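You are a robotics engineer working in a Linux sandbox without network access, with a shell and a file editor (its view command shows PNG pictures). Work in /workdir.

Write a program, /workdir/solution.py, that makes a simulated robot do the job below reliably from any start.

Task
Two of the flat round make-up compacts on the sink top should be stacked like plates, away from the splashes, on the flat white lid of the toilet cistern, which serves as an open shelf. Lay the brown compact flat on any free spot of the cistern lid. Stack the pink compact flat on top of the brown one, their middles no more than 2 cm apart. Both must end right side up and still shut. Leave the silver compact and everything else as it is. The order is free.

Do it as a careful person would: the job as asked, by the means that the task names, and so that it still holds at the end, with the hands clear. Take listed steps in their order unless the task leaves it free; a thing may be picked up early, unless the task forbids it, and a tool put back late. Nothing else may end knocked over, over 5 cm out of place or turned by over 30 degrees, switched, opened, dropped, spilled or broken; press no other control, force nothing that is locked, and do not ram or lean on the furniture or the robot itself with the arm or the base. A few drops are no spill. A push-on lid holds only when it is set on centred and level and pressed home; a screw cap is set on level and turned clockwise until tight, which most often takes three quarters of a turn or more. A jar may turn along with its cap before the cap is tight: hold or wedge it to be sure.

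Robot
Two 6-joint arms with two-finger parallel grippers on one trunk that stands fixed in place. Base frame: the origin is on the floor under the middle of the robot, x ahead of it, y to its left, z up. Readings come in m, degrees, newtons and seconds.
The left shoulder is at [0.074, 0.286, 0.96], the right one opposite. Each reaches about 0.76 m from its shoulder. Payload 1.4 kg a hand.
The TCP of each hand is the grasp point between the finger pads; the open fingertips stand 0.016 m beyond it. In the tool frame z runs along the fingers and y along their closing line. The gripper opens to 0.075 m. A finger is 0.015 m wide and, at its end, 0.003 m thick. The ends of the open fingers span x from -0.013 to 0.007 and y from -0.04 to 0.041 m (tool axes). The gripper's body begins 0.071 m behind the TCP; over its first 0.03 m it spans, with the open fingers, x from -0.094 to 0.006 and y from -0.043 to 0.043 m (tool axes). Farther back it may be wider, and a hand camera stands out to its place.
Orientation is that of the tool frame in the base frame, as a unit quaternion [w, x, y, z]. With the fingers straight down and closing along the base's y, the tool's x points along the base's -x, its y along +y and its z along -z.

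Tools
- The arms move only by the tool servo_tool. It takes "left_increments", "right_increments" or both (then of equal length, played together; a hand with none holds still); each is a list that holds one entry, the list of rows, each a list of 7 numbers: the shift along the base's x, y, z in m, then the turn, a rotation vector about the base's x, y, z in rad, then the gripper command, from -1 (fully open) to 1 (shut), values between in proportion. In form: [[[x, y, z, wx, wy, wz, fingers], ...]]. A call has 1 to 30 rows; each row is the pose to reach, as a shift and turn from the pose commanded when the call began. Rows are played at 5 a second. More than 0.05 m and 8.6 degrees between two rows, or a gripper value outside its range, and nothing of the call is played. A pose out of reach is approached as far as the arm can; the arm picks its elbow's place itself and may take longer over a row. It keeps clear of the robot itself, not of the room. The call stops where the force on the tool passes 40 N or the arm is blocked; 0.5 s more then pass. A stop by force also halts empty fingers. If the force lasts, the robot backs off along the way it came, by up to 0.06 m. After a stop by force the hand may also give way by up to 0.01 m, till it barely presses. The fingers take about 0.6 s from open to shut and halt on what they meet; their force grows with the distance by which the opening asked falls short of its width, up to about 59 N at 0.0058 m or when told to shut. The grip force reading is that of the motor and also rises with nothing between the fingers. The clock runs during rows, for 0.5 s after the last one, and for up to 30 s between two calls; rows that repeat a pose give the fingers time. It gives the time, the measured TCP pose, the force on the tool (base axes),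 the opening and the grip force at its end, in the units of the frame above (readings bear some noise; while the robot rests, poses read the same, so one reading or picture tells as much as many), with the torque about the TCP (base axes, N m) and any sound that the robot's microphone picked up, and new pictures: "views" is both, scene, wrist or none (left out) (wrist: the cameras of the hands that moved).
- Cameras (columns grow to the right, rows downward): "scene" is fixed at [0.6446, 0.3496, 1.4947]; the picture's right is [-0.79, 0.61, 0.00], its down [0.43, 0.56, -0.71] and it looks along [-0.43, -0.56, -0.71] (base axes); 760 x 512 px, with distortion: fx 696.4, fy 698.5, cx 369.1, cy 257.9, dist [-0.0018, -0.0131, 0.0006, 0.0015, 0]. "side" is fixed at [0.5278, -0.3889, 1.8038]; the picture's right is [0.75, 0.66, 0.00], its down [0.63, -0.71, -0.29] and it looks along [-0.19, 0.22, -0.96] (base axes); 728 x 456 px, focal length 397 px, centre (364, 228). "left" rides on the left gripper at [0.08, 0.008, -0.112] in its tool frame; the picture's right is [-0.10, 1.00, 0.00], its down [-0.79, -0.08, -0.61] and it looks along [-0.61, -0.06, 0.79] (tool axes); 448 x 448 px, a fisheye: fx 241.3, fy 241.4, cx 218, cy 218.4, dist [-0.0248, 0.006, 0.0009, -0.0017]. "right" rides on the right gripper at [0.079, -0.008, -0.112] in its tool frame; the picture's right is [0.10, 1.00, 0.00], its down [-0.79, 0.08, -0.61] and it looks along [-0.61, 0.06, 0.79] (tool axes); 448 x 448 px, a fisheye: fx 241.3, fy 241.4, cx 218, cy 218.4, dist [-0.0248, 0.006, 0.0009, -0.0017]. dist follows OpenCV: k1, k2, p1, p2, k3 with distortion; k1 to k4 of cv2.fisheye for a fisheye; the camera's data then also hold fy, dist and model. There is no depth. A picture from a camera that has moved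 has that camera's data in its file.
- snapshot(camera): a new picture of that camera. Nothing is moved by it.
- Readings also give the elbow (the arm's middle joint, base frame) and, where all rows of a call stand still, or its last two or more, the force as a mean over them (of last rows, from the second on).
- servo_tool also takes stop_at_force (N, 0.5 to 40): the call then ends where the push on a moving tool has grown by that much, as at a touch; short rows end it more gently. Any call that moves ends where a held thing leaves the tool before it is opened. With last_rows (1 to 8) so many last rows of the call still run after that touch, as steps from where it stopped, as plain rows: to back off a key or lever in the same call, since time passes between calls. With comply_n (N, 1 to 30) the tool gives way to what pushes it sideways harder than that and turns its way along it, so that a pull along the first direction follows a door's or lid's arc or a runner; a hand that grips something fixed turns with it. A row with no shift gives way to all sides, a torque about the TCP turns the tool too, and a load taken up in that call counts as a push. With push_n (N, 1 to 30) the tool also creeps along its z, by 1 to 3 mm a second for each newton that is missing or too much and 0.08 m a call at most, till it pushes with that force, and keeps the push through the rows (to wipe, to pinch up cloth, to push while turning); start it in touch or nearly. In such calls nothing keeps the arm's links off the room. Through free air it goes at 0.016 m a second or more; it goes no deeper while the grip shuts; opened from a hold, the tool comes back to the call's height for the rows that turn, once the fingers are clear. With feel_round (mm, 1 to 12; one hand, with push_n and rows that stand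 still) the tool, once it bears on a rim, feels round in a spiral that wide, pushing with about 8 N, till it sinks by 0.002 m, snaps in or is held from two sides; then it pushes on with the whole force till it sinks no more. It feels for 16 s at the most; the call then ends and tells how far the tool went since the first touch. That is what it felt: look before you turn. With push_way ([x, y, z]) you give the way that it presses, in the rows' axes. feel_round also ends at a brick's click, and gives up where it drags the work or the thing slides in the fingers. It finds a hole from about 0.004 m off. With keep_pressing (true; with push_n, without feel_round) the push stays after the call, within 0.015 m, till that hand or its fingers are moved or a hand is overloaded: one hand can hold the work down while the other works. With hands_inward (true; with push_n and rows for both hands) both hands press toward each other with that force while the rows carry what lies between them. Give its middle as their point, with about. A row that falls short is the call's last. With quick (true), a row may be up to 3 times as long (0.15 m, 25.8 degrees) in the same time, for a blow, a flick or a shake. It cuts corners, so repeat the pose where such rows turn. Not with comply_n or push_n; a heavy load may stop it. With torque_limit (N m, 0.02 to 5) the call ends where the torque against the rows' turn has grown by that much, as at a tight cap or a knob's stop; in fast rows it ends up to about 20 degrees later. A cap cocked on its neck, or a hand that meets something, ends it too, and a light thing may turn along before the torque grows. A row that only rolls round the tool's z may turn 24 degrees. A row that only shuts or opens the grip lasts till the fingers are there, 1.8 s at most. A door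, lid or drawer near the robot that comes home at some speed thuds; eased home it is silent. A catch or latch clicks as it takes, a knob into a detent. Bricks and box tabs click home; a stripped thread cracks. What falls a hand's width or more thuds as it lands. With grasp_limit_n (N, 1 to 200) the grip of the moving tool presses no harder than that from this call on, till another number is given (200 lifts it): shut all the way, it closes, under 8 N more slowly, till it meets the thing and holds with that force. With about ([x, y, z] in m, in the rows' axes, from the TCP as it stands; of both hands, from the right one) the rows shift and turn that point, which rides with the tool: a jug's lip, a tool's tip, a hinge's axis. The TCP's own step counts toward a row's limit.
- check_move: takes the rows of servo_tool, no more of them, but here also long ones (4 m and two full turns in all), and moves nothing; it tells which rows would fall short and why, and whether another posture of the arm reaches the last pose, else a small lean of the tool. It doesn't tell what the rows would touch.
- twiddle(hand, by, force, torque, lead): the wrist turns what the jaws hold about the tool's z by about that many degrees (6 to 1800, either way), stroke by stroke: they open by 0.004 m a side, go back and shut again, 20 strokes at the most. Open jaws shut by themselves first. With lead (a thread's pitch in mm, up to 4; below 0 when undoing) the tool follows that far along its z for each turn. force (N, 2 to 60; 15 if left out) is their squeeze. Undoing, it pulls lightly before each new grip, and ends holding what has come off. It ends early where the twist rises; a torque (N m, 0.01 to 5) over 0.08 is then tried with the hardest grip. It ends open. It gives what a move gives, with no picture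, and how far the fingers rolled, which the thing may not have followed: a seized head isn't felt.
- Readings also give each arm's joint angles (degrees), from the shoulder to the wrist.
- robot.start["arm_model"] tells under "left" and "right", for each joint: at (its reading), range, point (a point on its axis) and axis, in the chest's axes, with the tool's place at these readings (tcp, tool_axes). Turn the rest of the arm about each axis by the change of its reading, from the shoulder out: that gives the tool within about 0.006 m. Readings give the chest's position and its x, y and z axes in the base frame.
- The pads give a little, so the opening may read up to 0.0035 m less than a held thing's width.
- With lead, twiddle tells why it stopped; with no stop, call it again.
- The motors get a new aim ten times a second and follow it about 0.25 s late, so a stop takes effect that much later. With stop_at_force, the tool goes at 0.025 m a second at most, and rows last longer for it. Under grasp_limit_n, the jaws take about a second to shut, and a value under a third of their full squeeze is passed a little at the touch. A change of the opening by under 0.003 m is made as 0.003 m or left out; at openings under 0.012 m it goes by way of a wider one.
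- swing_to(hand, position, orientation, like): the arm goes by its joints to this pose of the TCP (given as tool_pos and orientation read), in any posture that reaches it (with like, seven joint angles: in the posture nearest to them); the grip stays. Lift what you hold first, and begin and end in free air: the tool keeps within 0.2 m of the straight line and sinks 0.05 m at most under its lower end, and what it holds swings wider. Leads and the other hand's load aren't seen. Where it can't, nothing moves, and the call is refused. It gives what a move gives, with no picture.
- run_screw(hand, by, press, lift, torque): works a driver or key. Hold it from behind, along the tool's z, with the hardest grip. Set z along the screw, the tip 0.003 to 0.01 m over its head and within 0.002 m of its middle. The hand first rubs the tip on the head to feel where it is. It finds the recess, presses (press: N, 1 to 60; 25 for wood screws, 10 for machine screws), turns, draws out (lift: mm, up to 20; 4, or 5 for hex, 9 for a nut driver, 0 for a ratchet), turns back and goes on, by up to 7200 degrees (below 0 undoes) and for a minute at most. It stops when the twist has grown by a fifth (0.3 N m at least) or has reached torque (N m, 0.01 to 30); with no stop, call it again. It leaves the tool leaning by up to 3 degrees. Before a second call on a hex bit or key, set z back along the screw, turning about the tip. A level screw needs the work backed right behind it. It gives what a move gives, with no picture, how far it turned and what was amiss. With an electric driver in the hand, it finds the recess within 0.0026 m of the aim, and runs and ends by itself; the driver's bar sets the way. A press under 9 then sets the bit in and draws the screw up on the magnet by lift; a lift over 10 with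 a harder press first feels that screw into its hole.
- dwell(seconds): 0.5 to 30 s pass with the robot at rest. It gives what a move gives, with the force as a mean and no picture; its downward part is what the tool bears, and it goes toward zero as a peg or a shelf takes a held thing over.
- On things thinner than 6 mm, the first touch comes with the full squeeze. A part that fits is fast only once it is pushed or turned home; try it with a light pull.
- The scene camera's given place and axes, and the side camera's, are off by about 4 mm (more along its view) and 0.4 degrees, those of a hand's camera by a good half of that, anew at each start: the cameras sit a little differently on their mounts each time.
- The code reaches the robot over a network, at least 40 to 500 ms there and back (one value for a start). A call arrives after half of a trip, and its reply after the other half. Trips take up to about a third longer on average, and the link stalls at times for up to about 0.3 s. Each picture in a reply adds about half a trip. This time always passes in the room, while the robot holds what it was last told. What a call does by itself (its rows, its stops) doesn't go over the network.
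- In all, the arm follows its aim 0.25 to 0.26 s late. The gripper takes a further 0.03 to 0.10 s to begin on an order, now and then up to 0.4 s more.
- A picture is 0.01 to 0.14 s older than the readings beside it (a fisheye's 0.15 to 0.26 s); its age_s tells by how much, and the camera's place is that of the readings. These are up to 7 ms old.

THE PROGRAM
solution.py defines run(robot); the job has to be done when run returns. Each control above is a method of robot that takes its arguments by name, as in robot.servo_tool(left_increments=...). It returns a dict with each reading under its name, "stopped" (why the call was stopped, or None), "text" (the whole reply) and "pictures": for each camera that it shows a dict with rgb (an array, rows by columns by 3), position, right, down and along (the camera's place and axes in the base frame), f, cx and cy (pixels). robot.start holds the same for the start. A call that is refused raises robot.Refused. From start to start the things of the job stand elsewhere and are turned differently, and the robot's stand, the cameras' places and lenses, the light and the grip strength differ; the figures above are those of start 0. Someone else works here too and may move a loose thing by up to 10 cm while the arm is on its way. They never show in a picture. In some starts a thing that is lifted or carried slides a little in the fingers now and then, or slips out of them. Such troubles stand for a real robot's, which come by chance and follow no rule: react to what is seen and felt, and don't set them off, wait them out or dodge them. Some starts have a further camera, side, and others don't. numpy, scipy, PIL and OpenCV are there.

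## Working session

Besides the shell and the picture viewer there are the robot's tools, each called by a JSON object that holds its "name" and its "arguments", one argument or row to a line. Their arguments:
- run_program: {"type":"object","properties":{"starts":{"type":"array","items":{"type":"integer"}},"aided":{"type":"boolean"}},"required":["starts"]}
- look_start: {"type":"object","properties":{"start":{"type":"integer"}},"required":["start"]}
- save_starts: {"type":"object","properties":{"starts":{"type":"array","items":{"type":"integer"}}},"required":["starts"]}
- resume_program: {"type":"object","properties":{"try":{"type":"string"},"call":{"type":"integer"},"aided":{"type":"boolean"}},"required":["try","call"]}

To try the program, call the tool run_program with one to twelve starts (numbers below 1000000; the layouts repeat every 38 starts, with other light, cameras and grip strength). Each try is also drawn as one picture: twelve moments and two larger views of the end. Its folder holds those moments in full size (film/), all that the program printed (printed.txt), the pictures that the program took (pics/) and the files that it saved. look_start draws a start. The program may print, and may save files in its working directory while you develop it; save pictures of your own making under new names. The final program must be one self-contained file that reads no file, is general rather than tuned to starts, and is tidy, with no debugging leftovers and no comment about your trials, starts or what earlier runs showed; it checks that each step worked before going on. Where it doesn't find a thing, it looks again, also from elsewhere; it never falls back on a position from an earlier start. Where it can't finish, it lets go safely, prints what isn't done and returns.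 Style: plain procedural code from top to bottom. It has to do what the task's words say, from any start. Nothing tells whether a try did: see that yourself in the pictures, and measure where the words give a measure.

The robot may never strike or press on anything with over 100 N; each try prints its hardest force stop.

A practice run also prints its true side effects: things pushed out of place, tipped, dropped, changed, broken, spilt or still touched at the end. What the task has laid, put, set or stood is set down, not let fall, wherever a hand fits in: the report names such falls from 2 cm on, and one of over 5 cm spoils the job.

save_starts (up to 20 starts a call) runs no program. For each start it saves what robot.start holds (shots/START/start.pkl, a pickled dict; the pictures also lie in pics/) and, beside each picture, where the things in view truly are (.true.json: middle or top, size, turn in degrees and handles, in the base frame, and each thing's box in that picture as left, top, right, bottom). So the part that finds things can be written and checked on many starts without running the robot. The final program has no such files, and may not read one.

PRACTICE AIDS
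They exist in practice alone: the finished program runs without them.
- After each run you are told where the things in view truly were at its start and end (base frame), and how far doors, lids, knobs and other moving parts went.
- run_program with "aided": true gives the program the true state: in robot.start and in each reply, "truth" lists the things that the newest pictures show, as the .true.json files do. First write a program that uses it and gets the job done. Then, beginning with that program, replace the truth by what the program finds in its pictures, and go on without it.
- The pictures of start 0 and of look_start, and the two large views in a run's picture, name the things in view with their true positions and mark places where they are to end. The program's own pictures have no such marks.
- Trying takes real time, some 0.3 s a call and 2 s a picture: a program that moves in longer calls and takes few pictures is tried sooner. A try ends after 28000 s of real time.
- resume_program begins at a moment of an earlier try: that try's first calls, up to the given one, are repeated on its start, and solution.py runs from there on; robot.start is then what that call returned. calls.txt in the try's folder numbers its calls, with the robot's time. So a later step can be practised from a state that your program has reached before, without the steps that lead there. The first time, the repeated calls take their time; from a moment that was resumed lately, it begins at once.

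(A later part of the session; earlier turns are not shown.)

```bash
cd /workdir; mkdir -p dev; cat > dev/summ.py <<'E'
import pickle,json,glob,os,numpy as np
for s in sorted(int(x) for x in os.listdir('shots')):
    d=pickle.load(open(f'shots/{s}/start.pkl','rb'))
    th={}
    for f in glob.glob(f'shots/{s}/pics/*.true.json'):
        for t in json.load(open(f))['things']:
            k=t['name']+('_top' if 'top' in t else '')
            th[k]=t
    print('==',s,list(d['pictures']), 'L',d['left_tool_pos'],'R',d['right_tool_pos'],'chest',d['chest position'])
    print('   scene',d['pictures']['scene']['position'],d['pictures']['scene']['along'],d['pictures']['scene']['rgb'].shape,d['pictures']['scene']['f'])
    for k,t in th.items():
        if k in('bronzer compact','blush compact','cistern lid_top','air freshener can','wipes canister','toilet lid') or 'compact' in k and 'lid' not in k:
            print('   ',k,t.get('centre',t.get('top')),t.get('size'),t.get('yaw'),t.get('now',''))
    print('   others',[k for k in th if k not in('bronzer compact','blush compact','cistern lid_top','air freshener can','wipes canister','toilet lid','bronzer compact lid','blush compact lid','cistern lid','flush lever','toilet seat','wipes canister lid','air freshener can button')])
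E
python3 dev/summ.py
```

```text
== 0 ['scene', 'right', 'left', 'side'] L [0.2693, 0.0486, 1.0122] R [0.3167, -0.2352, 1.0116] chest [-0.0001, -0.0001, 0.9602]
   scene [0.6446 0.3496 1.4947] [-0.4289 -0.5607 -0.7083] (512, 760, 3) 696.4
    bronzer compact [0.357, 0.008, 0.849] [0.07, 0.07, 0.011] 89.0 
    cistern lid_top [0.374, -0.401, 0.745] [0.44, 0.17] -94.0 
    blush compact [0.455, 0.011, 0.849] [0.07, 0.07, 0.011] -76.0 
    air freshener can [0.353, -0.507, 0.853] [0.054, 0.054, 0.218] -135.0 
    wipes canister [0.337, -0.592, 0.846] [0.108, 0.108, 0.205] -120.0 
    toilet lid [0.238, -0.403, 0.627] None None 97.5
   others ['small hairbrush', 'travel spray', 'clear toiletry case lid']
== 1 ['scene', 'right', 'left', 'side'] L [0.2977, 0.4031, 1.0088] R [0.2931, -0.263, 1.011] chest [0.0001, 0.0, 0.9601]
   scene [0.1627 0.5805 1.6454] [ 0.1958 -0.6015 -0.7745] (512, 760, 3) 559.9
    bronzer compact [0.414, 0.017, 0.849] [0.07, 0.07, 0.011] 1.0 
    cistern lid_top [0.424, -0.401, 0.745] [0.44, 0.17] -94.0 
    blush compact [0.567, -0.005, 0.849] [0.07, 0.07, 0.011] -113.0 
    eye shadow compact [0.467, 0.51, 0.849] [0.07, 0.07, 0.011] -90.0 
    air freshener can [0.403, -0.507, 0.853] [0.054, 0.054, 0.218] -135.0 
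    wipes canister [0.387, -0.592, 0.846] [0.108, 0.108, 0.205] -120.0 
    toilet lid [0.288, -0.403, 0.627] None None 97.5
   others ['eye shadow compact lid', 'eye shadow compact', 'shower curtain', 'shower liner']
== 2 ['scene', 'right', 'left', 'side'] L [0.3015, 0.3965, 1.0081] R [0.307, -0.2482, 1.0117] chest [-0.0, -0.0001, 0.96]
   scene [0.3871 0.6768 1.5654] [ 0.0407 -0.806  -0.5905] (512, 760, 3) 696.4
    bronzer compact [0.444, -0.033, 0.849] [0.07, 0.07, 0.011] 95.0 
    cistern lid_top [0.424, -0.401, 0.745] [0.44, 0.17] -94.0 
    blush compact [0.651, -0.035, 0.849] [0.07, 0.07, 0.011] -81.0 
    eye shadow compact [0.497, 0.51, 0.849] [0.07, 0.07, 0.011] -90.0 
    air freshener can [0.403, -0.507, 0.853] [0.054, 0.054, 0.218] -135.0 
    wipes canister [0.387, -0.592, 0.846] [0.108, 0.108, 0.205] -120.0 
    toilet lid [0.288, -0.403, 0.627] None None 97.5
   others ['shower curtain', 'eye shadow compact lid', 'eye shadow compact', 'shower liner']
== 3 ['scene', 'right', 'left', 'side'] L [0.2969, 0.404, 1.0083] R [0.3211, -0.2278, 1.0114] chest [-0.0, -0.0001, 0.9599]
   scene [ 0.5166 -0.1169  1.9497] [-0.1787  0.0592 -0.9821] (512, 760, 3) 683.1
    bronzer compact [0.366, 0.034, 0.849] [0.07, 0.07, 0.011] -161.0 
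    cistern lid_top [0.374, -0.401, 0.745] [0.44, 0.17] -94.0 
    blush compact [0.567, 0.011, 0.849] [0.07, 0.07, 0.011] -83.0 
    eye shadow compact [0.414, 0.51, 0.849] [0.07, 0.07, 0.011] -90.0 
    air freshener can [0.353, -0.507, 0.853] [0.054, 0.054, 0.218] -135.0 
    wipes canister [0.337, -0.592, 0.846] [0.108, 0.108, 0.205] -120.0 
   others ['eye shadow compact lid', 'eye shadow compact', 'shower curtain', 'shower liner', 'pop-up stopper']
== 4 ['scene', 'right', 'left', 'side'] L [0.286, 0.4282, 1.0092] R [0.3006, -0.1535, 1.0147] chest [0.0001, -0.0001, 0.9601]
   scene [0.066  0.5037 1.6505] [ 0.3258 -0.4875 -0.8101] (512, 760, 3) 558.7
    bronzer compact [0.48, 0.026, 0.849] [0.07, 0.07, 0.011] -65.0 
    cistern lid_top [0.474, -0.351, 0.745] [0.44, 0.17] -94.0 
    blush compact [0.703, 0.053, 0.849] [0.07, 0.07, 0.011] -6.0 
    air freshener can [0.453, -0.457, 0.853] [0.054, 0.054, 0.218] -135.0 
    eye shadow compact [0.635, 0.56, 0.849] [0.07, 0.07, 0.011] -90.0 
    toilet lid [0.338, -0.353, 0.627] None None 97.5
    wipes canister [0.437, -0.542, 0.846] [0.108, 0.108, 0.205] -120.0 
   others ['shower curtain', 'eye shadow compact lid', 'shower liner', 'eye shadow compact']
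== 5 ['scene', 'right', 'left', 'side'] L [0.2685, 0.0509, 1.0119] R [0.3006, -0.2546, 1.0109] chest [-0.0001, -0.0001, 0.96]
   scene [0.5664 0.3232 1.5991] [-0.1241 -0.5912 -0.7969] (512, 760, 3) 696.4
    bronzer compact [0.405, -0.017, 0.849] [0.07, 0.07, 0.011] -89.0 
    cistern lid_top [0.424, -0.401, 0.745] [0.44, 0.17] -94.0 
    blush compact [0.641, -0.022, 0.849] [0.07, 0.07, 0.011] -167.0 
    air freshener can [0.403, -0.507, 0.853] [0.054, 0.054, 0.218] -135.0 
    wipes canister [0.387, -0.592, 0.846] [0.108, 0.108, 0.205] -120.0 
    toilet lid [0.288, -0.403, 0.627] None None 97.5
   others []
== 6 ['scene', 'right', 'left', 'side'] L [0.2878, 0.4257, 1.0078] R [0.2919, -0.1635, 1.0114] chest [-0.0001, -0.0002, 0.9601]
   scene [0.5212 0.6916 1.5909] [-0.0921 -0.7706 -0.6306] (512, 760, 3) 696.4
    bronzer compact [0.511, 0.035, 0.849] [0.07, 0.07, 0.011] 29.0 
    cistern lid_top [0.474, -0.351, 0.745] [0.44, 0.17] -94.0 
    blush compact [0.619, 0.034, 0.849] [0.07, 0.07, 0.011] -82.0 
    eye shadow compact [0.523, 0.56, 0.849] [0.07, 0.07, 0.011] -90.0 
    air freshener can [0.453, -0.457, 0.853] [0.054, 0.054, 0.218] -135.0 
    toilet lid [0.338, -0.353, 0.627] None None 97.5
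   others ['shower curtain', 'eye shadow compact lid', 'eye shadow compact', 'shower liner']
== 7 ['scene', 'right', 'left', 'side'] L [0.3056, 0.2999, 1.0104] R [0.277, -0.2807, 1.0108] chest [0.0001, 0.0, 0.96]
   scene [0.7105 0.3251 1.7545] [-0.3    -0.4744 -0.8277] (512, 760, 3) 696.4
    bronzer compact [0.465, -0.043, 0.849] [0.07, 0.07, 0.011] -80.0 
    cistern lid_top [0.474, -0.451, 0.745] [0.44, 0.17] -94.0 
    blush compact [0.656, -0.054, 0.849] [0.07, 0.07, 0.011] 56.0 
    air freshener can [0.453, -0.557, 0.853] [0.054, 0.054, 0.218] -135.0 
    eye shadow compact [0.599, 0.46, 0.849] [0.07, 0.07, 0.011] -90.0 
    toilet lid [0.338, -0.453, 0.627] None None 97.5
    wipes canister [0.438, -0.642, 0.846] [0.108, 0.108, 0.205] -120.0 
   others ['shower curtain', 'eye shadow compact lid', 'eye shadow compact', 'shower liner']
== 8 ['scene', 'right', 'left', 'side'] L [0.3057, 0.3006, 1.0104] R [0.2778, -0.3428, 1.0109] chest [-0.0001, -0.0003, 0.96]
   scene [0.4313 0.4724 1.6835] [-0.1241 -0.6741 -0.7281] (512, 760, 3) 696.4
    bronzer compact [0.376, -0.085, 0.849] [0.07, 0.07, 0.011] -74.0 
    cistern lid_top [0.374, -0.451, 0.745] [0.44, 0.17] -94.0 
    blush compact [0.524, -0.087, 0.849] [0.07, 0.07, 0.011] -180.0 
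    eye shadow compact [0.47, 0.43, 0.849] [0.07, 0.07, 0.011] -90.0 
    air freshener can [0.353, -0.557, 0.853] [0.054, 0.054, 0.218] -135.0 
    wipes canister [0.337, -0.642, 0.846] [0.108, 0.108, 0.205] -120.0 
    toilet lid [0.238, -0.453, 0.627] None None 97.5
   others ['eye shadow compact lid', 'eye shadow compact', 'shower curtain', 'pop-up stopper']
== 9 ['scene', 'right', 'left', 'side'] L [0.2967, 0.406, 1.0107] R [0.2801, -0.1805, 1.0118] chest [-0.0001, 0.0, 0.96]
   scene [ 0.0834 -0.0818  1.8898] [ 0.41    0.0526 -0.9106] (512, 760, 3) 611.4
    bronzer compact [0.456, 0.003, 0.849] [0.07, 0.07, 0.011] 94.0 
    cistern lid_top [0.424, -0.401, 0.745] [0.44, 0.17] -94.0 
    blush compact [0.659, 0.0, 0.849] [0.07, 0.07, 0.011] 110.0 
    eye shadow compact [0.473, 0.51, 0.849] [0.07, 0.07, 0.011] -90.0 
    air freshener can [0.403, -0.507, 0.853] [0.054, 0.054, 0.218] -135.0 
    toilet lid [0.288, -0.403, 0.627] None None 97.5
   others ['shower curtain', 'eye shadow compact lid', 'eye shadow compact', 'shower liner', 'pop-up stopper']
== 10 ['scene', 'right', 'left', 'side'] L [0.2608, 0.0775, 1.0118] R [0.3262, -0.2678, 1.0109] chest [-0.0003, 0.0001, 0.9598]
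   scene [0.5648 0.4042 1.4905] [-0.1945 -0.648  -0.7364] (512, 760, 3) 674.5
    bronzer compact [0.498, 0.018, 0.849] [0.07, 0.07, 0.011] 84.0 
    cistern lid_top [0.474, -0.351, 0.745] [0.44, 0.17] -94.0 
    blush compact [0.631, 0.037, 0.849] [0.07, 0.07, 0.011] -175.0 
    air freshener can [0.453, -0.457, 0.853] [0.054, 0.054, 0.218] -135.0 
    wipes canister [0.437, -0.542, 0.846] [0.108, 0.108, 0.205] -120.0 
    toilet lid [0.338, -0.353, 0.627] None None 97.5
   others []
== 11 ['scene', 'right', 'left', 'side'] L [0.3006, 0.3976, 1.0081] R [0.3058, -0.2488, 1.0112] chest [-0.0001, 0.0, 0.9597]
   scene [0.3152 0.6163 1.6306] [ 0.0533 -0.7217 -0.6901] (512, 760, 3) 696.4
    bronzer compact [0.378, 0.005, 0.849] [0.07, 0.07, 0.011] 158.0 
    cistern lid_top [0.374, -0.401, 0.745] [0.44, 0.17] -94.0 
    blush compact [0.595, -0.017, 0.849] [0.07, 0.07, 0.011] -91.0 
    eye shadow compact [0.426, 0.51, 0.849] [0.07, 0.07, 0.011] -90.0 
    air freshener can [0.353, -0.507, 0.853] [0.054, 0.054, 0.218] -135.0 
    wipes canister [0.337, -0.592, 0.846] [0.108, 0.108, 0.205] -120.0 
   others ['eye shadow compact lid', 'eye shadow compact', 'shower curtain', 'pop-up stopper', 'shower liner']
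== 12 ['scene', 'right', 'left', 'side'] L [0.3017, 0.3974, 1.0095] R [0.3154, -0.3042, 1.0117] chest [0.0, 0.0, 0.96]
   scene [0.535  0.5831 1.6702] [-0.1848 -0.6935 -0.6963] (512, 760, 3) 696.4
    bronzer compact [0.446, -0.005, 0.849] [0.07, 0.07, 0.011] -52.0 
    cistern lid_top [0.424, -0.401, 0.745] [0.44, 0.17] -94.0 
    blush compact [0.555, -0.029, 0.849] [0.07, 0.07, 0.011] -100.0 
    air freshener can [0.403, -0.507, 0.853] [0.054, 0.054, 0.218] -135.0 
    eye shadow compact [0.52, 0.481, 0.849] [0.07, 0.07, 0.011] -90.0 
    wipes canister [0.387, -0.592, 0.846] [0.108, 0.108, 0.205] -120.0 
    toilet lid [0.288, -0.403, 0.627] None None 97.5
   others ['shower curtain', 'eye shadow compact lid', 'eye shadow compact', 'shower liner']
== 13 ['scene', 'right', 'left', 'side'] L [0.2994, 0.4041, 1.0078] R [0.2881, -0.2682, 1.0111] chest [0.0001, -0.0, 0.9599]
   scene [0.536  0.5757 1.686 ] [-0.1856 -0.6676 -0.721 ] (512, 760, 3) 696.4
    bronzer compact [0.411, 0.004, 0.849] [0.07, 0.07, 0.011] 170.0 
    cistern lid_top [0.424, -0.401, 0.745] [0.44, 0.17] -94.0 
    blush compact [0.584, 0.006, 0.849] [0.07, 0.07, 0.011] -150.0 
    eye shadow compact [0.496, 0.51, 0.849] [0.07, 0.07, 0.011] -90.0 
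    air freshener can [0.403, -0.507, 0.853] [0.054, 0.054, 0.218] -135.0 
    wipes canister [0.387, -0.592, 0.846] [0.108, 0.108, 0.205] -120.0 
    toilet lid [0.288, -0.403, 0.627] None None 97.5
   others ['shower curtain', 'eye shadow compact lid', 'eye shadow compact', 'shower liner']
== 14 ['scene', 'right', 'left', 'side'] L [0.2714, 0.0256, 1.0124] R [0.3279, -0.3045, 1.0118] chest [-0.0002, 0.0, 0.9601]
   scene [0.5761 0.1952 1.6476] [-0.1809 -0.4531 -0.8729] (512, 760, 3) 696.4
    bronzer compact [0.443, -0.083, 0.849] [0.07, 0.07, 0.011] 40.0 
    cistern lid_top [0.424, -0.451, 0.745] [0.44, 0.17] -94.0 
    blush compact [0.608, -0.039, 0.849] [0.07, 0.07, 0.011] 2.0 
    air freshener can [0.403, -0.557, 0.853] [0.054, 0.054, 0.218] -135.0 
    wipes canister [0.387, -0.642, 0.846] [0.108, 0.108, 0.205] -120.0 
    toilet lid [0.288, -0.453, 0.627] None None 97.5
   others []
== 15 ['scene', 'right', 'left', 'side'] L [0.3022, 0.3925, 1.0101] R [0.2833, -0.2749, 1.0111] chest [-0.0001, -0.0002, 0.9601]
   scene [0.2596 0.4576 1.7636] [ 0.1209 -0.587  -0.8005] (512, 760, 3) 696.4
    bronzer compact [0.404, -0.027, 0.849] [0.07, 0.07, 0.011] -157.0 
    cistern lid_top [0.374, -0.401, 0.745] [0.44, 0.17] -94.0 
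    blush compact [0.571, -0.01, 0.849] [0.07, 0.07, 0.011] -136.0 
    eye shadow compact [0.47, 0.534, 0.849] [0.07, 0.07, 0.011] -90.0 
    air freshener can [0.353, -0.507, 0.853] [0.054, 0.054, 0.218] -135.0 
    wipes canister [0.337, -0.592, 0.846] [0.108, 0.108, 0.205] -120.0 
    toilet lid [0.238, -0.403, 0.627] None None 97.5
   others ['shower curtain', 'eye shadow compact lid', 'eye shadow compact', 'shower liner', 'pop-up stopper']
== 16 ['scene', 'right', 'left', 'side'] L [0.2683, 0.0534, 1.0119] R [0.288, -0.269, 1.0329] chest [-0.0, 0.0001, 0.96]
   scene [0.4846 0.3899 1.5403] [ 0.0391 -0.6736 -0.738 ] (512, 760, 3) 696.4
    bronzer compact [0.417, -0.017, 0.849] [0.07, 0.07, 0.011] 38.0 
    cistern lid_top [0.424, -0.401, 0.745] [0.44, 0.17] -94.0 
    blush compact [0.643, -0.008, 0.849] [0.07, 0.07, 0.011] 123.0 
    air freshener can [0.403, -0.507, 0.853] [0.054, 0.054, 0.218] -135.0 
    wipes canister [0.387, -0.592, 0.846] [0.108, 0.108, 0.205] -120.0 
    toilet lid [0.288, -0.403, 0.627] None None 97.5
   others []
== 17 ['scene', 'right', 'left', 'side'] L [0.3083, 0.2979, 1.0129] R [0.2911, -0.2659, 1.0111] chest [-0.0, 0.0, 0.9599]
   scene [0.7222 0.4011 1.6771] [-0.3534 -0.5577 -0.7511] (512, 760, 3) 696.4
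    bronzer compact [0.429, -0.06, 0.849] [0.07, 0.07, 0.011] 125.0 
    cistern lid_top [0.424, -0.451, 0.745] [0.44, 0.17] -94.0 
    blush compact [0.578, -0.046, 0.849] [0.07, 0.07, 0.011] -94.0 
    eye shadow compact [0.471, 0.46, 0.849] [0.07, 0.07, 0.011] -90.0 
    air freshener can [0.403, -0.557, 0.853] [0.054, 0.054, 0.218] -135.0 
    wipes canister [0.387, -0.642, 0.846] [0.108, 0.108, 0.205] -120.0 
    toilet lid [0.288, -0.453, 0.627] None None 97.5
   others ['eye shadow compact lid', 'eye shadow compact', 'shower curtain', 'pop-up stopper']
== 18 ['scene', 'right', 'left', 'side'] L [0.2964, 0.4028, 1.0092] R [0.2984, -0.255, 1.0114] chest [0.0001, 0.0001, 0.96]
   scene [0.188  0.5559 1.6519] [ 0.2095 -0.5668 -0.7968] (512, 760, 3) 533.7
    bronzer compact [0.459, -0.021, 0.849] [0.07, 0.07, 0.011] 65.0 
    cistern lid_top [0.424, -0.401, 0.745] [0.44, 0.17] -94.0 
    blush compact [0.661, -0.002, 0.849] [0.07, 0.07, 0.011] -73.0 
    air freshener can [0.403, -0.507, 0.853] [0.054, 0.054, 0.218] -135.0 
    eye shadow compact [0.56, 0.51, 0.849] [0.07, 0.07, 0.011] -90.0 
    wipes canister [0.387, -0.592, 0.846] [0.108, 0.108, 0.205] -120.0 
    toilet lid [0.288, -0.403, 0.627] None None 97.5
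   others ['shower curtain', 'eye shadow compact lid', 'eye shadow compact', 'shower liner']
== 19 ['scene', 'right', 'left', 'side'] L [0.3052, 0.301, 1.0119] R [0.3171, -0.2344, 1.0116] chest [0.0001, -0.0001, 0.96]
   scene [0.5469 0.5649 1.5591] [-0.2483 -0.7125 -0.6562] (512, 760, 3) 696.4
    bronzer compact [0.416, -0.034, 0.849] [0.07, 0.07, 0.011] -87.0 
    cistern lid_top [0.374, -0.401, 0.745] [0.44, 0.17] -94.0 
    blush compact [0.506, 0.014, 0.849] [0.07, 0.07, 0.011] 175.0 
    air freshener can [0.353, -0.507, 0.853] [0.054, 0.054, 0.218] -135.0 
    eye shadow compact [0.47, 0.539, 0.849] [0.07, 0.07, 0.011] -90.0 
    wipes canister [0.337, -0.592, 0.846] [0.108, 0.108, 0.205] -120.0 
    toilet lid [0.238, -0.403, 0.627] None None 97.5
   others ['eye shadow compact lid', 'eye shadow compact', 'shower curtain', 'pop-up stopper']
== 20 ['scene', 'right', 'left', 'side'] L [0.303, 0.3973, 1.0081] R [0.3077, -0.2469, 1.0112] chest [-0.0, 0.0001, 0.96]
   scene [0.3574 0.609  1.6495] [ 0.0382 -0.7086 -0.7045] (512, 760, 3) 696.4
    bronzer compact [0.463, -0.008, 0.849] [0.07, 0.07, 0.011] -115.0 
    cistern lid_top [0.374, -0.401, 0.745] [0.44, 0.17] -94.0 
    blush compact [0.591, -0.034, 0.849] [0.07, 0.07, 0.011] -107.0 
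    air freshener can [0.353, -0.507, 0.853] [0.054, 0.054, 0.218] -135.0 
    eye shadow compact [0.539, 0.51, 0.849] [0.07, 0.07, 0.011] -90.0 
    wipes canister [0.337, -0.592, 0.846] [0.108, 0.108, 0.205] -120.0 
   others ['shower curtain', 'eye shadow compact lid', 'eye shadow compact', 'shower liner', 'pop-up stopper']
== 21 ['scene', 'right', 'left', 'side'] L [0.2725, 0.0249, 1.0117] R [0.2706, -0.2868, 1.0108] chest [0.0002, -0.0001, 0.9601]
   scene [0.5195 0.4248 1.4001] [-0.1852 -0.7832 -0.5936] (512, 760, 3) 696.4
    bronzer compact [0.431, -0.085, 0.849] [0.07, 0.07, 0.011] 1.0 
    cistern lid_top [0.424, -0.451, 0.745] [0.44, 0.17] -94.0 
    blush compact [0.61, -0.086, 0.849] [0.07, 0.07, 0.011] -105.0 
    air freshener can [0.403, -0.557, 0.853] [0.054, 0.054, 0.218] -135.0 
    wipes canister [0.388, -0.642, 0.846] [0.108, 0.108, 0.205] -120.0 
    toilet lid [0.288, -0.453, 0.627] None None 97.5
   others []
== 22 ['scene', 'right', 'left', 'side'] L [0.2847, 0.4287, 1.0089] R [0.2876, -0.1672, 1.0112] chest [0.0001, 0.0, 0.9602]
   scene [0.1105 0.5531 1.6291] [ 0.294  -0.528  -0.7967] (512, 760, 3) 571.7
    bronzer compact [0.465, 0.043, 0.849] [0.07, 0.07, 0.011] -8.0 
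    cistern lid_top [0.474, -0.351, 0.745] [0.44, 0.17] -94.0 
    blush compact [0.699, 0.048, 0.849] [0.07, 0.07, 0.011] -68.0 
    eye shadow compact [0.54, 0.56, 0.849] [0.07, 0.07, 0.011] -90.0 
    air freshener can [0.453, -0.457, 0.853] [0.054, 0.054, 0.218] -135.0 
    toilet lid [0.338, -0.353, 0.627] None None 97.5
    wipes canister [0.437, -0.542, 0.846] [0.108, 0.108, 0.205] -120.0 
   others ['shower curtain', 'eye shadow compact lid', 'eye shadow compact', 'shower liner']
== 23 ['scene', 'right', 'left', 'side'] L [0.2708, 0.0206, 1.0119] R [0.2978, -0.2933, 1.0111] chest [0.0001, 0.0001, 0.9601]
   scene [0.4483 0.4674 1.3721] [-0.037  -0.8387 -0.5433] (512, 760, 3) 696.4
    bronzer compact [0.443, -0.067, 0.849] [0.07, 0.07, 0.011] 87.0 
    cistern lid_top [0.424, -0.451, 0.745] [0.44, 0.17] -94.0 
    blush compact [0.662, -0.081, 0.849] [0.07, 0.07, 0.011] -158.0 
    air freshener can [0.403, -0.557, 0.853] [0.054, 0.054, 0.218] -135.0 
    wipes canister [0.387, -0.642, 0.846] [0.108, 0.108, 0.205] -120.0 
    toilet lid [0.288, -0.453, 0.627] None None 97.5
   others []
== 24 ['scene', 'right', 'left', 'side'] L [0.3063, 0.2976, 1.0107] R [0.2755, -0.2833, 1.011] chest [-0.0001, 0.0, 0.96]
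   scene [0.5817 0.4809 1.638 ] [-0.2923 -0.6207 -0.7275] (512, 760, 3) 696.4
    bronzer compact [0.354, -0.015, 0.849] [0.07, 0.07, 0.011] -77.0 
    cistern lid_top [0.374, -0.451, 0.745] [0.44, 0.17] -94.0 
    blush compact [0.571, -0.051, 0.849] [0.07, 0.07, 0.011] 84.0 
    eye shadow compact [0.516, 0.46, 0.849] [0.07, 0.07, 0.011] -90.0 
    air freshener can [0.353, -0.557, 0.853] [0.054, 0.054, 0.218] -135.0 
    wipes canister [0.338, -0.642, 0.846] [0.108, 0.108, 0.205] -120.0 
   others ['eye shadow compact lid', 'shower curtain', 'eye shadow compact', 'pop-up stopper', 'soap dispenser pump']
== 25 ['scene', 'right', 'left', 'side'] L [0.3059, 0.2981, 1.0114] R [0.2929, -0.2635, 1.0114] chest [0.0001, -0.0, 0.96]
   scene [0.5272 0.5146 1.632 ] [-0.2166 -0.6672 -0.7127] (512, 760, 3) 696.4
    bronzer compact [0.41, -0.033, 0.849] [0.07, 0.07, 0.011] 174.0 
    cistern lid_top [0.424, -0.401, 0.745] [0.44, 0.17] -94.0 
    blush compact [0.524, -0.031, 0.849] [0.07, 0.07, 0.011] -47.0 
    air freshener can [0.403, -0.507, 0.853] [0.054, 0.054, 0.218] -135.0 
    eye shadow compact [0.48, 0.51, 0.849] [0.07, 0.07, 0.011] -90.0 
    wipes canister [0.387, -0.592, 0.846] [0.108, 0.108, 0.205] -120.0 
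    toilet lid [0.288, -0.403, 0.627] None None 97.5
   others ['eye shadow compact lid', 'eye shadow compact', 'shower curtain', 'pop-up stopper']
== 26 ['scene', 'right', 'left', 'side'] L [0.2983, 0.4015, 1.0093] R [0.3087, -0.2454, 1.0113] chest [0.0001, 0.0, 0.9599]
   scene [0.1883 0.5434 1.6775] [ 0.1861 -0.5523 -0.8126] (512, 760, 3) 527.9
    bronzer compact [0.413, 0.016, 0.849] [0.07, 0.07, 0.011] 12.0 
    cistern lid_top [0.424, -0.401, 0.745] [0.44, 0.17] -94.0 
    blush compact [0.624, -0.033, 0.849] [0.07, 0.07, 0.011] -28.0 
    air freshener can [0.403, -0.507, 0.853] [0.054, 0.054, 0.218] -135.0 
    eye shadow compact [0.554, 0.51, 0.849] [0.07, 0.07, 0.011] -90.0 
    wipes canister [0.387, -0.592, 0.846] [0.108, 0.108, 0.205] -120.0 
    toilet lid [0.288, -0.403, 0.627] None None 97.5
   others ['shower curtain', 'eye shadow compact lid', 'eye shadow compact', 'shower liner']
== 27 ['scene', 'right', 'left', 'side'] L [0.2695, 0.035, 1.013] R [0.3134, -0.367, 1.0114] chest [-0.0001, -0.0, 0.9601]
   scene [0.5931 0.336  1.5083] [-0.3045 -0.6086 -0.7327] (512, 760, 3) 687.6
    bronzer compact [0.442, -0.06, 0.849] [0.07, 0.07, 0.011] -38.0 
    cistern lid_top [0.424, -0.451, 0.745] [0.44, 0.17] -94.0 
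    blush compact [0.592, -0.048, 0.849] [0.07, 0.07, 0.011] -106.0 
    air freshener can [0.403, -0.557, 0.853] [0.054, 0.054, 0.218] -135.0 
    wipes canister [0.387, -0.642, 0.846] [0.108, 0.108, 0.205] -120.0 
    toilet lid [0.288, -0.453, 0.627] None None 97.5
   others []
== 28 ['scene', 'right', 'left', 'side'] L [0.3002, 0.4, 1.0083] R [0.3095, -0.2441, 1.0115] chest [-0.0, 0.0002, 0.9601]
   scene [0.4424 0.4929 1.7558] [-0.0374 -0.6033 -0.7967] (512, 760, 3) 696.4
    bronzer compact [0.493, -0.023, 0.849] [0.07, 0.07, 0.011] 1.0 
    cistern lid_top [0.374, -0.401, 0.745] [0.44, 0.17] -94.0 
    blush compact [0.59, -0.002, 0.849] [0.07, 0.07, 0.011] 175.0 
    eye shadow compact [0.531, 0.51, 0.849] [0.07, 0.07, 0.011] -90.0 
    air freshener can [0.353, -0.507, 0.853] [0.054, 0.054, 0.218] -135.0 
    wipes canister [0.337, -0.592, 0.846] [0.108, 0.108, 0.205] -120.0 
   others ['shower curtain', 'eye shadow compact lid', 'eye shadow compact', 'shower liner', 'pop-up stopper']
== 29 ['scene', 'right', 'left', 'side'] L [0.3059, 0.3004, 1.0116] R [0.3262, -0.2959, 1.0116] chest [-0.0, -0.0, 0.96]
   scene [0.3575 0.4541 1.6876] [ 0.1158 -0.6322 -0.7661] (512, 760, 3) 696.4
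    bronzer compact [0.531, 0.006, 0.849] [0.07, 0.07, 0.011] -112.0 
    cistern lid_top [0.474, -0.401, 0.745] [0.44, 0.17] -94.0 
    blush compact [0.643, -0.022, 0.849] [0.07, 0.07, 0.011] 99.0 
    air freshener can [0.453, -0.507, 0.853] [0.054, 0.054, 0.218] -135.0 
    wipes canister [0.437, -0.592, 0.846] [0.108, 0.108, 0.205] -120.0 
    toilet lid [0.338, -0.403, 0.627] None None 97.5
    eye shadow compact [0.616, 0.51, 0.849] [0.07, 0.07, 0.011] -90.0 
   others ['shower curtain', 'eye shadow compact lid', 'eye shadow compact', 'pop-up stopper']
== 30 ['scene', 'right', 'left', 'side'] L [0.3021, 0.3951, 1.0098] R [0.2803, -0.2774, 1.0108] chest [-0.0001, 0.0, 0.9599]
   scene [0.2694 0.4701 1.7637] [ 0.1019 -0.6069 -0.7882] (512, 760, 3) 696.4
    bronzer compact [0.399, 0.003, 0.849] [0.07, 0.07, 0.011] -110.0 
    cistern lid_top [0.374, -0.401, 0.745] [0.44, 0.17] -94.0 
    blush compact [0.552, -0.018, 0.849] [0.07, 0.07, 0.011] 38.0 
    eye shadow compact [0.427, 0.51, 0.849] [0.07, 0.07, 0.011] -90.0 
    air freshener can [0.353, -0.507, 0.853] [0.054, 0.054, 0.218] -135.0 
    wipes canister [0.338, -0.592, 0.846] [0.108, 0.108, 0.205] -120.0 
    toilet lid [0.238, -0.403, 0.627] None None 97.5
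   others ['eye shadow compact lid', 'eye shadow compact', 'shower curtain', 'pop-up stopper']
== 31 ['scene', 'right', 'left', 'side'] L [0.2678, 0.0555, 1.0117] R [0.2992, -0.2561, 1.0112] chest [-0.0, 0.0001, 0.9599]
   scene [0.4673 0.3916 1.4838] [ 0.1263 -0.6951 -0.7077] (512, 760, 3) 696.4
    bronzer compact [0.562, -0.006, 0.849] [0.07, 0.07, 0.011] -33.0 
    cistern lid_top [0.474, -0.401, 0.745] [0.44, 0.17] -94.0 
    blush compact [0.681, 0.007, 0.849] [0.07, 0.07, 0.011] 66.0 
    air freshener can [0.453, -0.507, 0.853] [0.054, 0.054, 0.218] -135.0 
    wipes canister [0.437, -0.592, 0.846] [0.108, 0.108, 0.205] -120.0 
    toilet lid [0.338, -0.403, 0.627] None None 97.5
   others []
== 32 ['scene', 'right', 'left', 'side'] L [0.2721, 0.0286, 1.0127] R [0.2649, -0.2917, 1.0107] chest [-0.0001, 0.0, 0.9599]
   scene [0.5621 0.435  1.3712] [-0.2721 -0.7662 -0.5821] (512, 760, 3) 696.4
    bronzer compact [0.432, -0.075, 0.849] [0.07, 0.07, 0.011] -98.0 
    cistern lid_top [0.374, -0.451, 0.745] [0.44, 0.17] -94.0 
    blush compact [0.576, -0.041, 0.849] [0.07, 0.07, 0.011] -147.0 
    air freshener can [0.353, -0.557, 0.853] [0.054, 0.054, 0.218] -135.0 
    wipes canister [0.338, -0.642, 0.846] [0.108, 0.108, 0.205] -120.0 
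    toilet lid [0.238, -0.453, 0.627] None None 97.5
   others ['pop-up stopper', 'small hairbrush', 'travel spray']
== 33 ['scene', 'right', 'left', 'side'] L [0.2688, 0.0521, 1.012] R [0.2757, -0.187, 1.011] chest [0.0002, 0.0001, 0.9601]
   scene [0.5294 0.5944 1.7631] [-0.0877 -0.678  -0.7298] (512, 760, 3) 696.4
    bronzer compact [0.512, -0.029, 0.849] [0.07, 0.07, 0.011] 82.0 
    cistern lid_top [0.424, -0.401, 0.745] [0.44, 0.17] -94.0 
    blush compact [0.63, -0.029, 0.849] [0.07, 0.07, 0.011] 22.0 
    air freshener can [0.403, -0.507, 0.853] [0.054, 0.054, 0.218] -135.0 
    toilet lid [0.288, -0.403, 0.627] None None 97.5
   others []
== 34 ['scene', 'right', 'left', 'side'] L [0.2686, 0.0536, 1.0122] R [0.345, -0.2359, 1.0117] chest [0.0001, 0.0002, 0.96]
   scene [0.59   0.3409 1.5128] [-0.2489 -0.5935 -0.7654] (512, 760, 3) 694.7
    bronzer compact [0.501, -0.022, 0.849] [0.07, 0.07, 0.011] -165.0 
    cistern lid_top [0.424, -0.401, 0.745] [0.44, 0.17] -94.0 
    blush compact [0.615, -0.012, 0.849] [0.07, 0.07, 0.011] -129.0 
    air freshener can [0.403, -0.507, 0.853] [0.054, 0.054, 0.218] -135.0 
    wipes canister [0.387, -0.592, 0.846] [0.108, 0.108, 0.205] -120.0 
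    toilet lid [0.288, -0.403, 0.627] None None 97.5
   others []
== 35 ['scene', 'right', 'left', 'side'] L [0.3061, 0.3008, 1.0116] R [0.3019, -0.3168, 1.011] chest [-0.0, 0.0, 0.9599]
   scene [0.304  0.4177 1.7293] [ 0.0256 -0.583  -0.812 ] (512, 760, 3) 696.4
    bronzer compact [0.385, -0.024, 0.849] [0.07, 0.07, 0.011] -76.0 
    cistern lid_top [0.374, -0.401, 0.745] [0.44, 0.17] -94.0 
    blush compact [0.496, -0.012, 0.849] [0.07, 0.07, 0.011] -87.0 
    air freshener can [0.353, -0.507, 0.853] [0.054, 0.054, 0.218] -135.0 
    wipes canister [0.337, -0.592, 0.846] [0.108, 0.108, 0.205] -120.0 
    eye shadow compact [0.47, 0.537, 0.849] [0.07, 0.07, 0.011] -90.0 
    toilet lid [0.238, -0.403, 0.627] None None 97.5
   others ['eye shadow compact lid', 'eye shadow compact', 'shower curtain', 'pop-up stopper']
== 36 ['scene', 'right', 'left', 'side'] L [0.3018, 0.3952, 1.0086] R [0.2773, -0.2807, 1.0109] chest [-0.0002, -0.0002, 0.96]
   scene [0.1445 0.5467 1.6763] [ 0.1767 -0.5256 -0.8321] (512, 760, 3) 640.6
    bronzer compact [0.374, -0.007, 0.849] [0.07, 0.07, 0.011] 38.0 
    cistern lid_top [0.374, -0.401, 0.745] [0.44, 0.17] -94.0 
    blush compact [0.568, -0.005, 0.849] [0.07, 0.07, 0.011] 8.0 
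    air freshener can [0.353, -0.507, 0.853] [0.054, 0.054, 0.218] -135.0 
    eye shadow compact [0.521, 0.51, 0.849] [0.07, 0.07, 0.011] -90.0 
    wipes canister [0.338, -0.592, 0.846] [0.108, 0.108, 0.205] -120.0 
    toilet lid [0.238, -0.403, 0.627] None None 97.5
   others ['shower curtain', 'eye shadow compact lid', 'eye shadow compact', 'shower liner', 'pop-up stopper']
== 37 ['scene', 'right', 'left', 'side'] L [0.3023, 0.4009, 1.01] R [0.3135, -0.2385, 1.0114] chest [0.0, -0.0, 0.96]
   scene [0.3696 0.6037 1.6622] [ 0.0142 -0.6996 -0.7144] (512, 760, 3) 696.4
    bronzer compact [0.439, 0.001, 0.849] [0.07, 0.07, 0.011] -31.0 
    cistern lid_top [0.374, -0.401, 0.745] [0.44, 0.17] -94.0 
    blush compact [0.569, -0.006, 0.849] [0.07, 0.07, 0.011] 31.0 
    eye shadow compact [0.526, 0.51, 0.849] [0.07, 0.07, 0.011] -90.0 
    air freshener can [0.353, -0.507, 0.853] [0.054, 0.054, 0.218] -135.0 
    wipes canister [0.337, -0.592, 0.846] [0.108, 0.108, 0.205] -120.0 
   others ['shower curtain', 'eye shadow compact lid', 'eye shadow compact', 'pop-up stopper', 'soap dispenser pump']
```

```bash
cd /workdir; cat > dev/mont.py <<'E'
import sys,cv2,numpy as np
def mont(ims,cols,out,scale=1.0,labels=None):
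    h=max(i.shape[0] for i in ims); w=max(i.shape[1] for i in ims)
    rows=(len(ims)+cols-1)//cols
    M=np.zeros((rows*h,cols*w,3),np.uint8)
    for k,i in enumerate(ims):
        i=i.copy()
        if labels: cv2.putText(i,str(labels[k]),(5,25),0,0.8,(0,255,255),2)
        M[k//cols*h:k//cols*h+i.shape[0],k%cols*w:k%cols*w+i.shape[1]]=i
    if scale!=1: M=cv2.resize(M,None,fx=scale,fy=scale,interpolation=cv2.INTER_AREA if scale<1 else cv2.INTER_CUBIC)
    cv2.imwrite(out,M)
if __name__=='__main__':
    cam=sys.argv[1]; ss=[int(x) for x in sys.argv[4:]]
    mont([cv2.imread(f'shots/{s}/pics/000_{cam}.png') for s in ss],int(sys.argv[2]),'/tmp/m_%s.png'%cam,float(sys.argv[3]),ss)
E
python3 dev/mont.py scene 4 0.62 1 2 3 4 5 6 7 8 9 10 11 14 16 21 23 31; python3 dev/mont.py right 4 1 0 1 2 3 4 5 6 7;python3 dev/mont.py side 3 0.8 0 1 2 3 4 5
```

```text
(no output)
```

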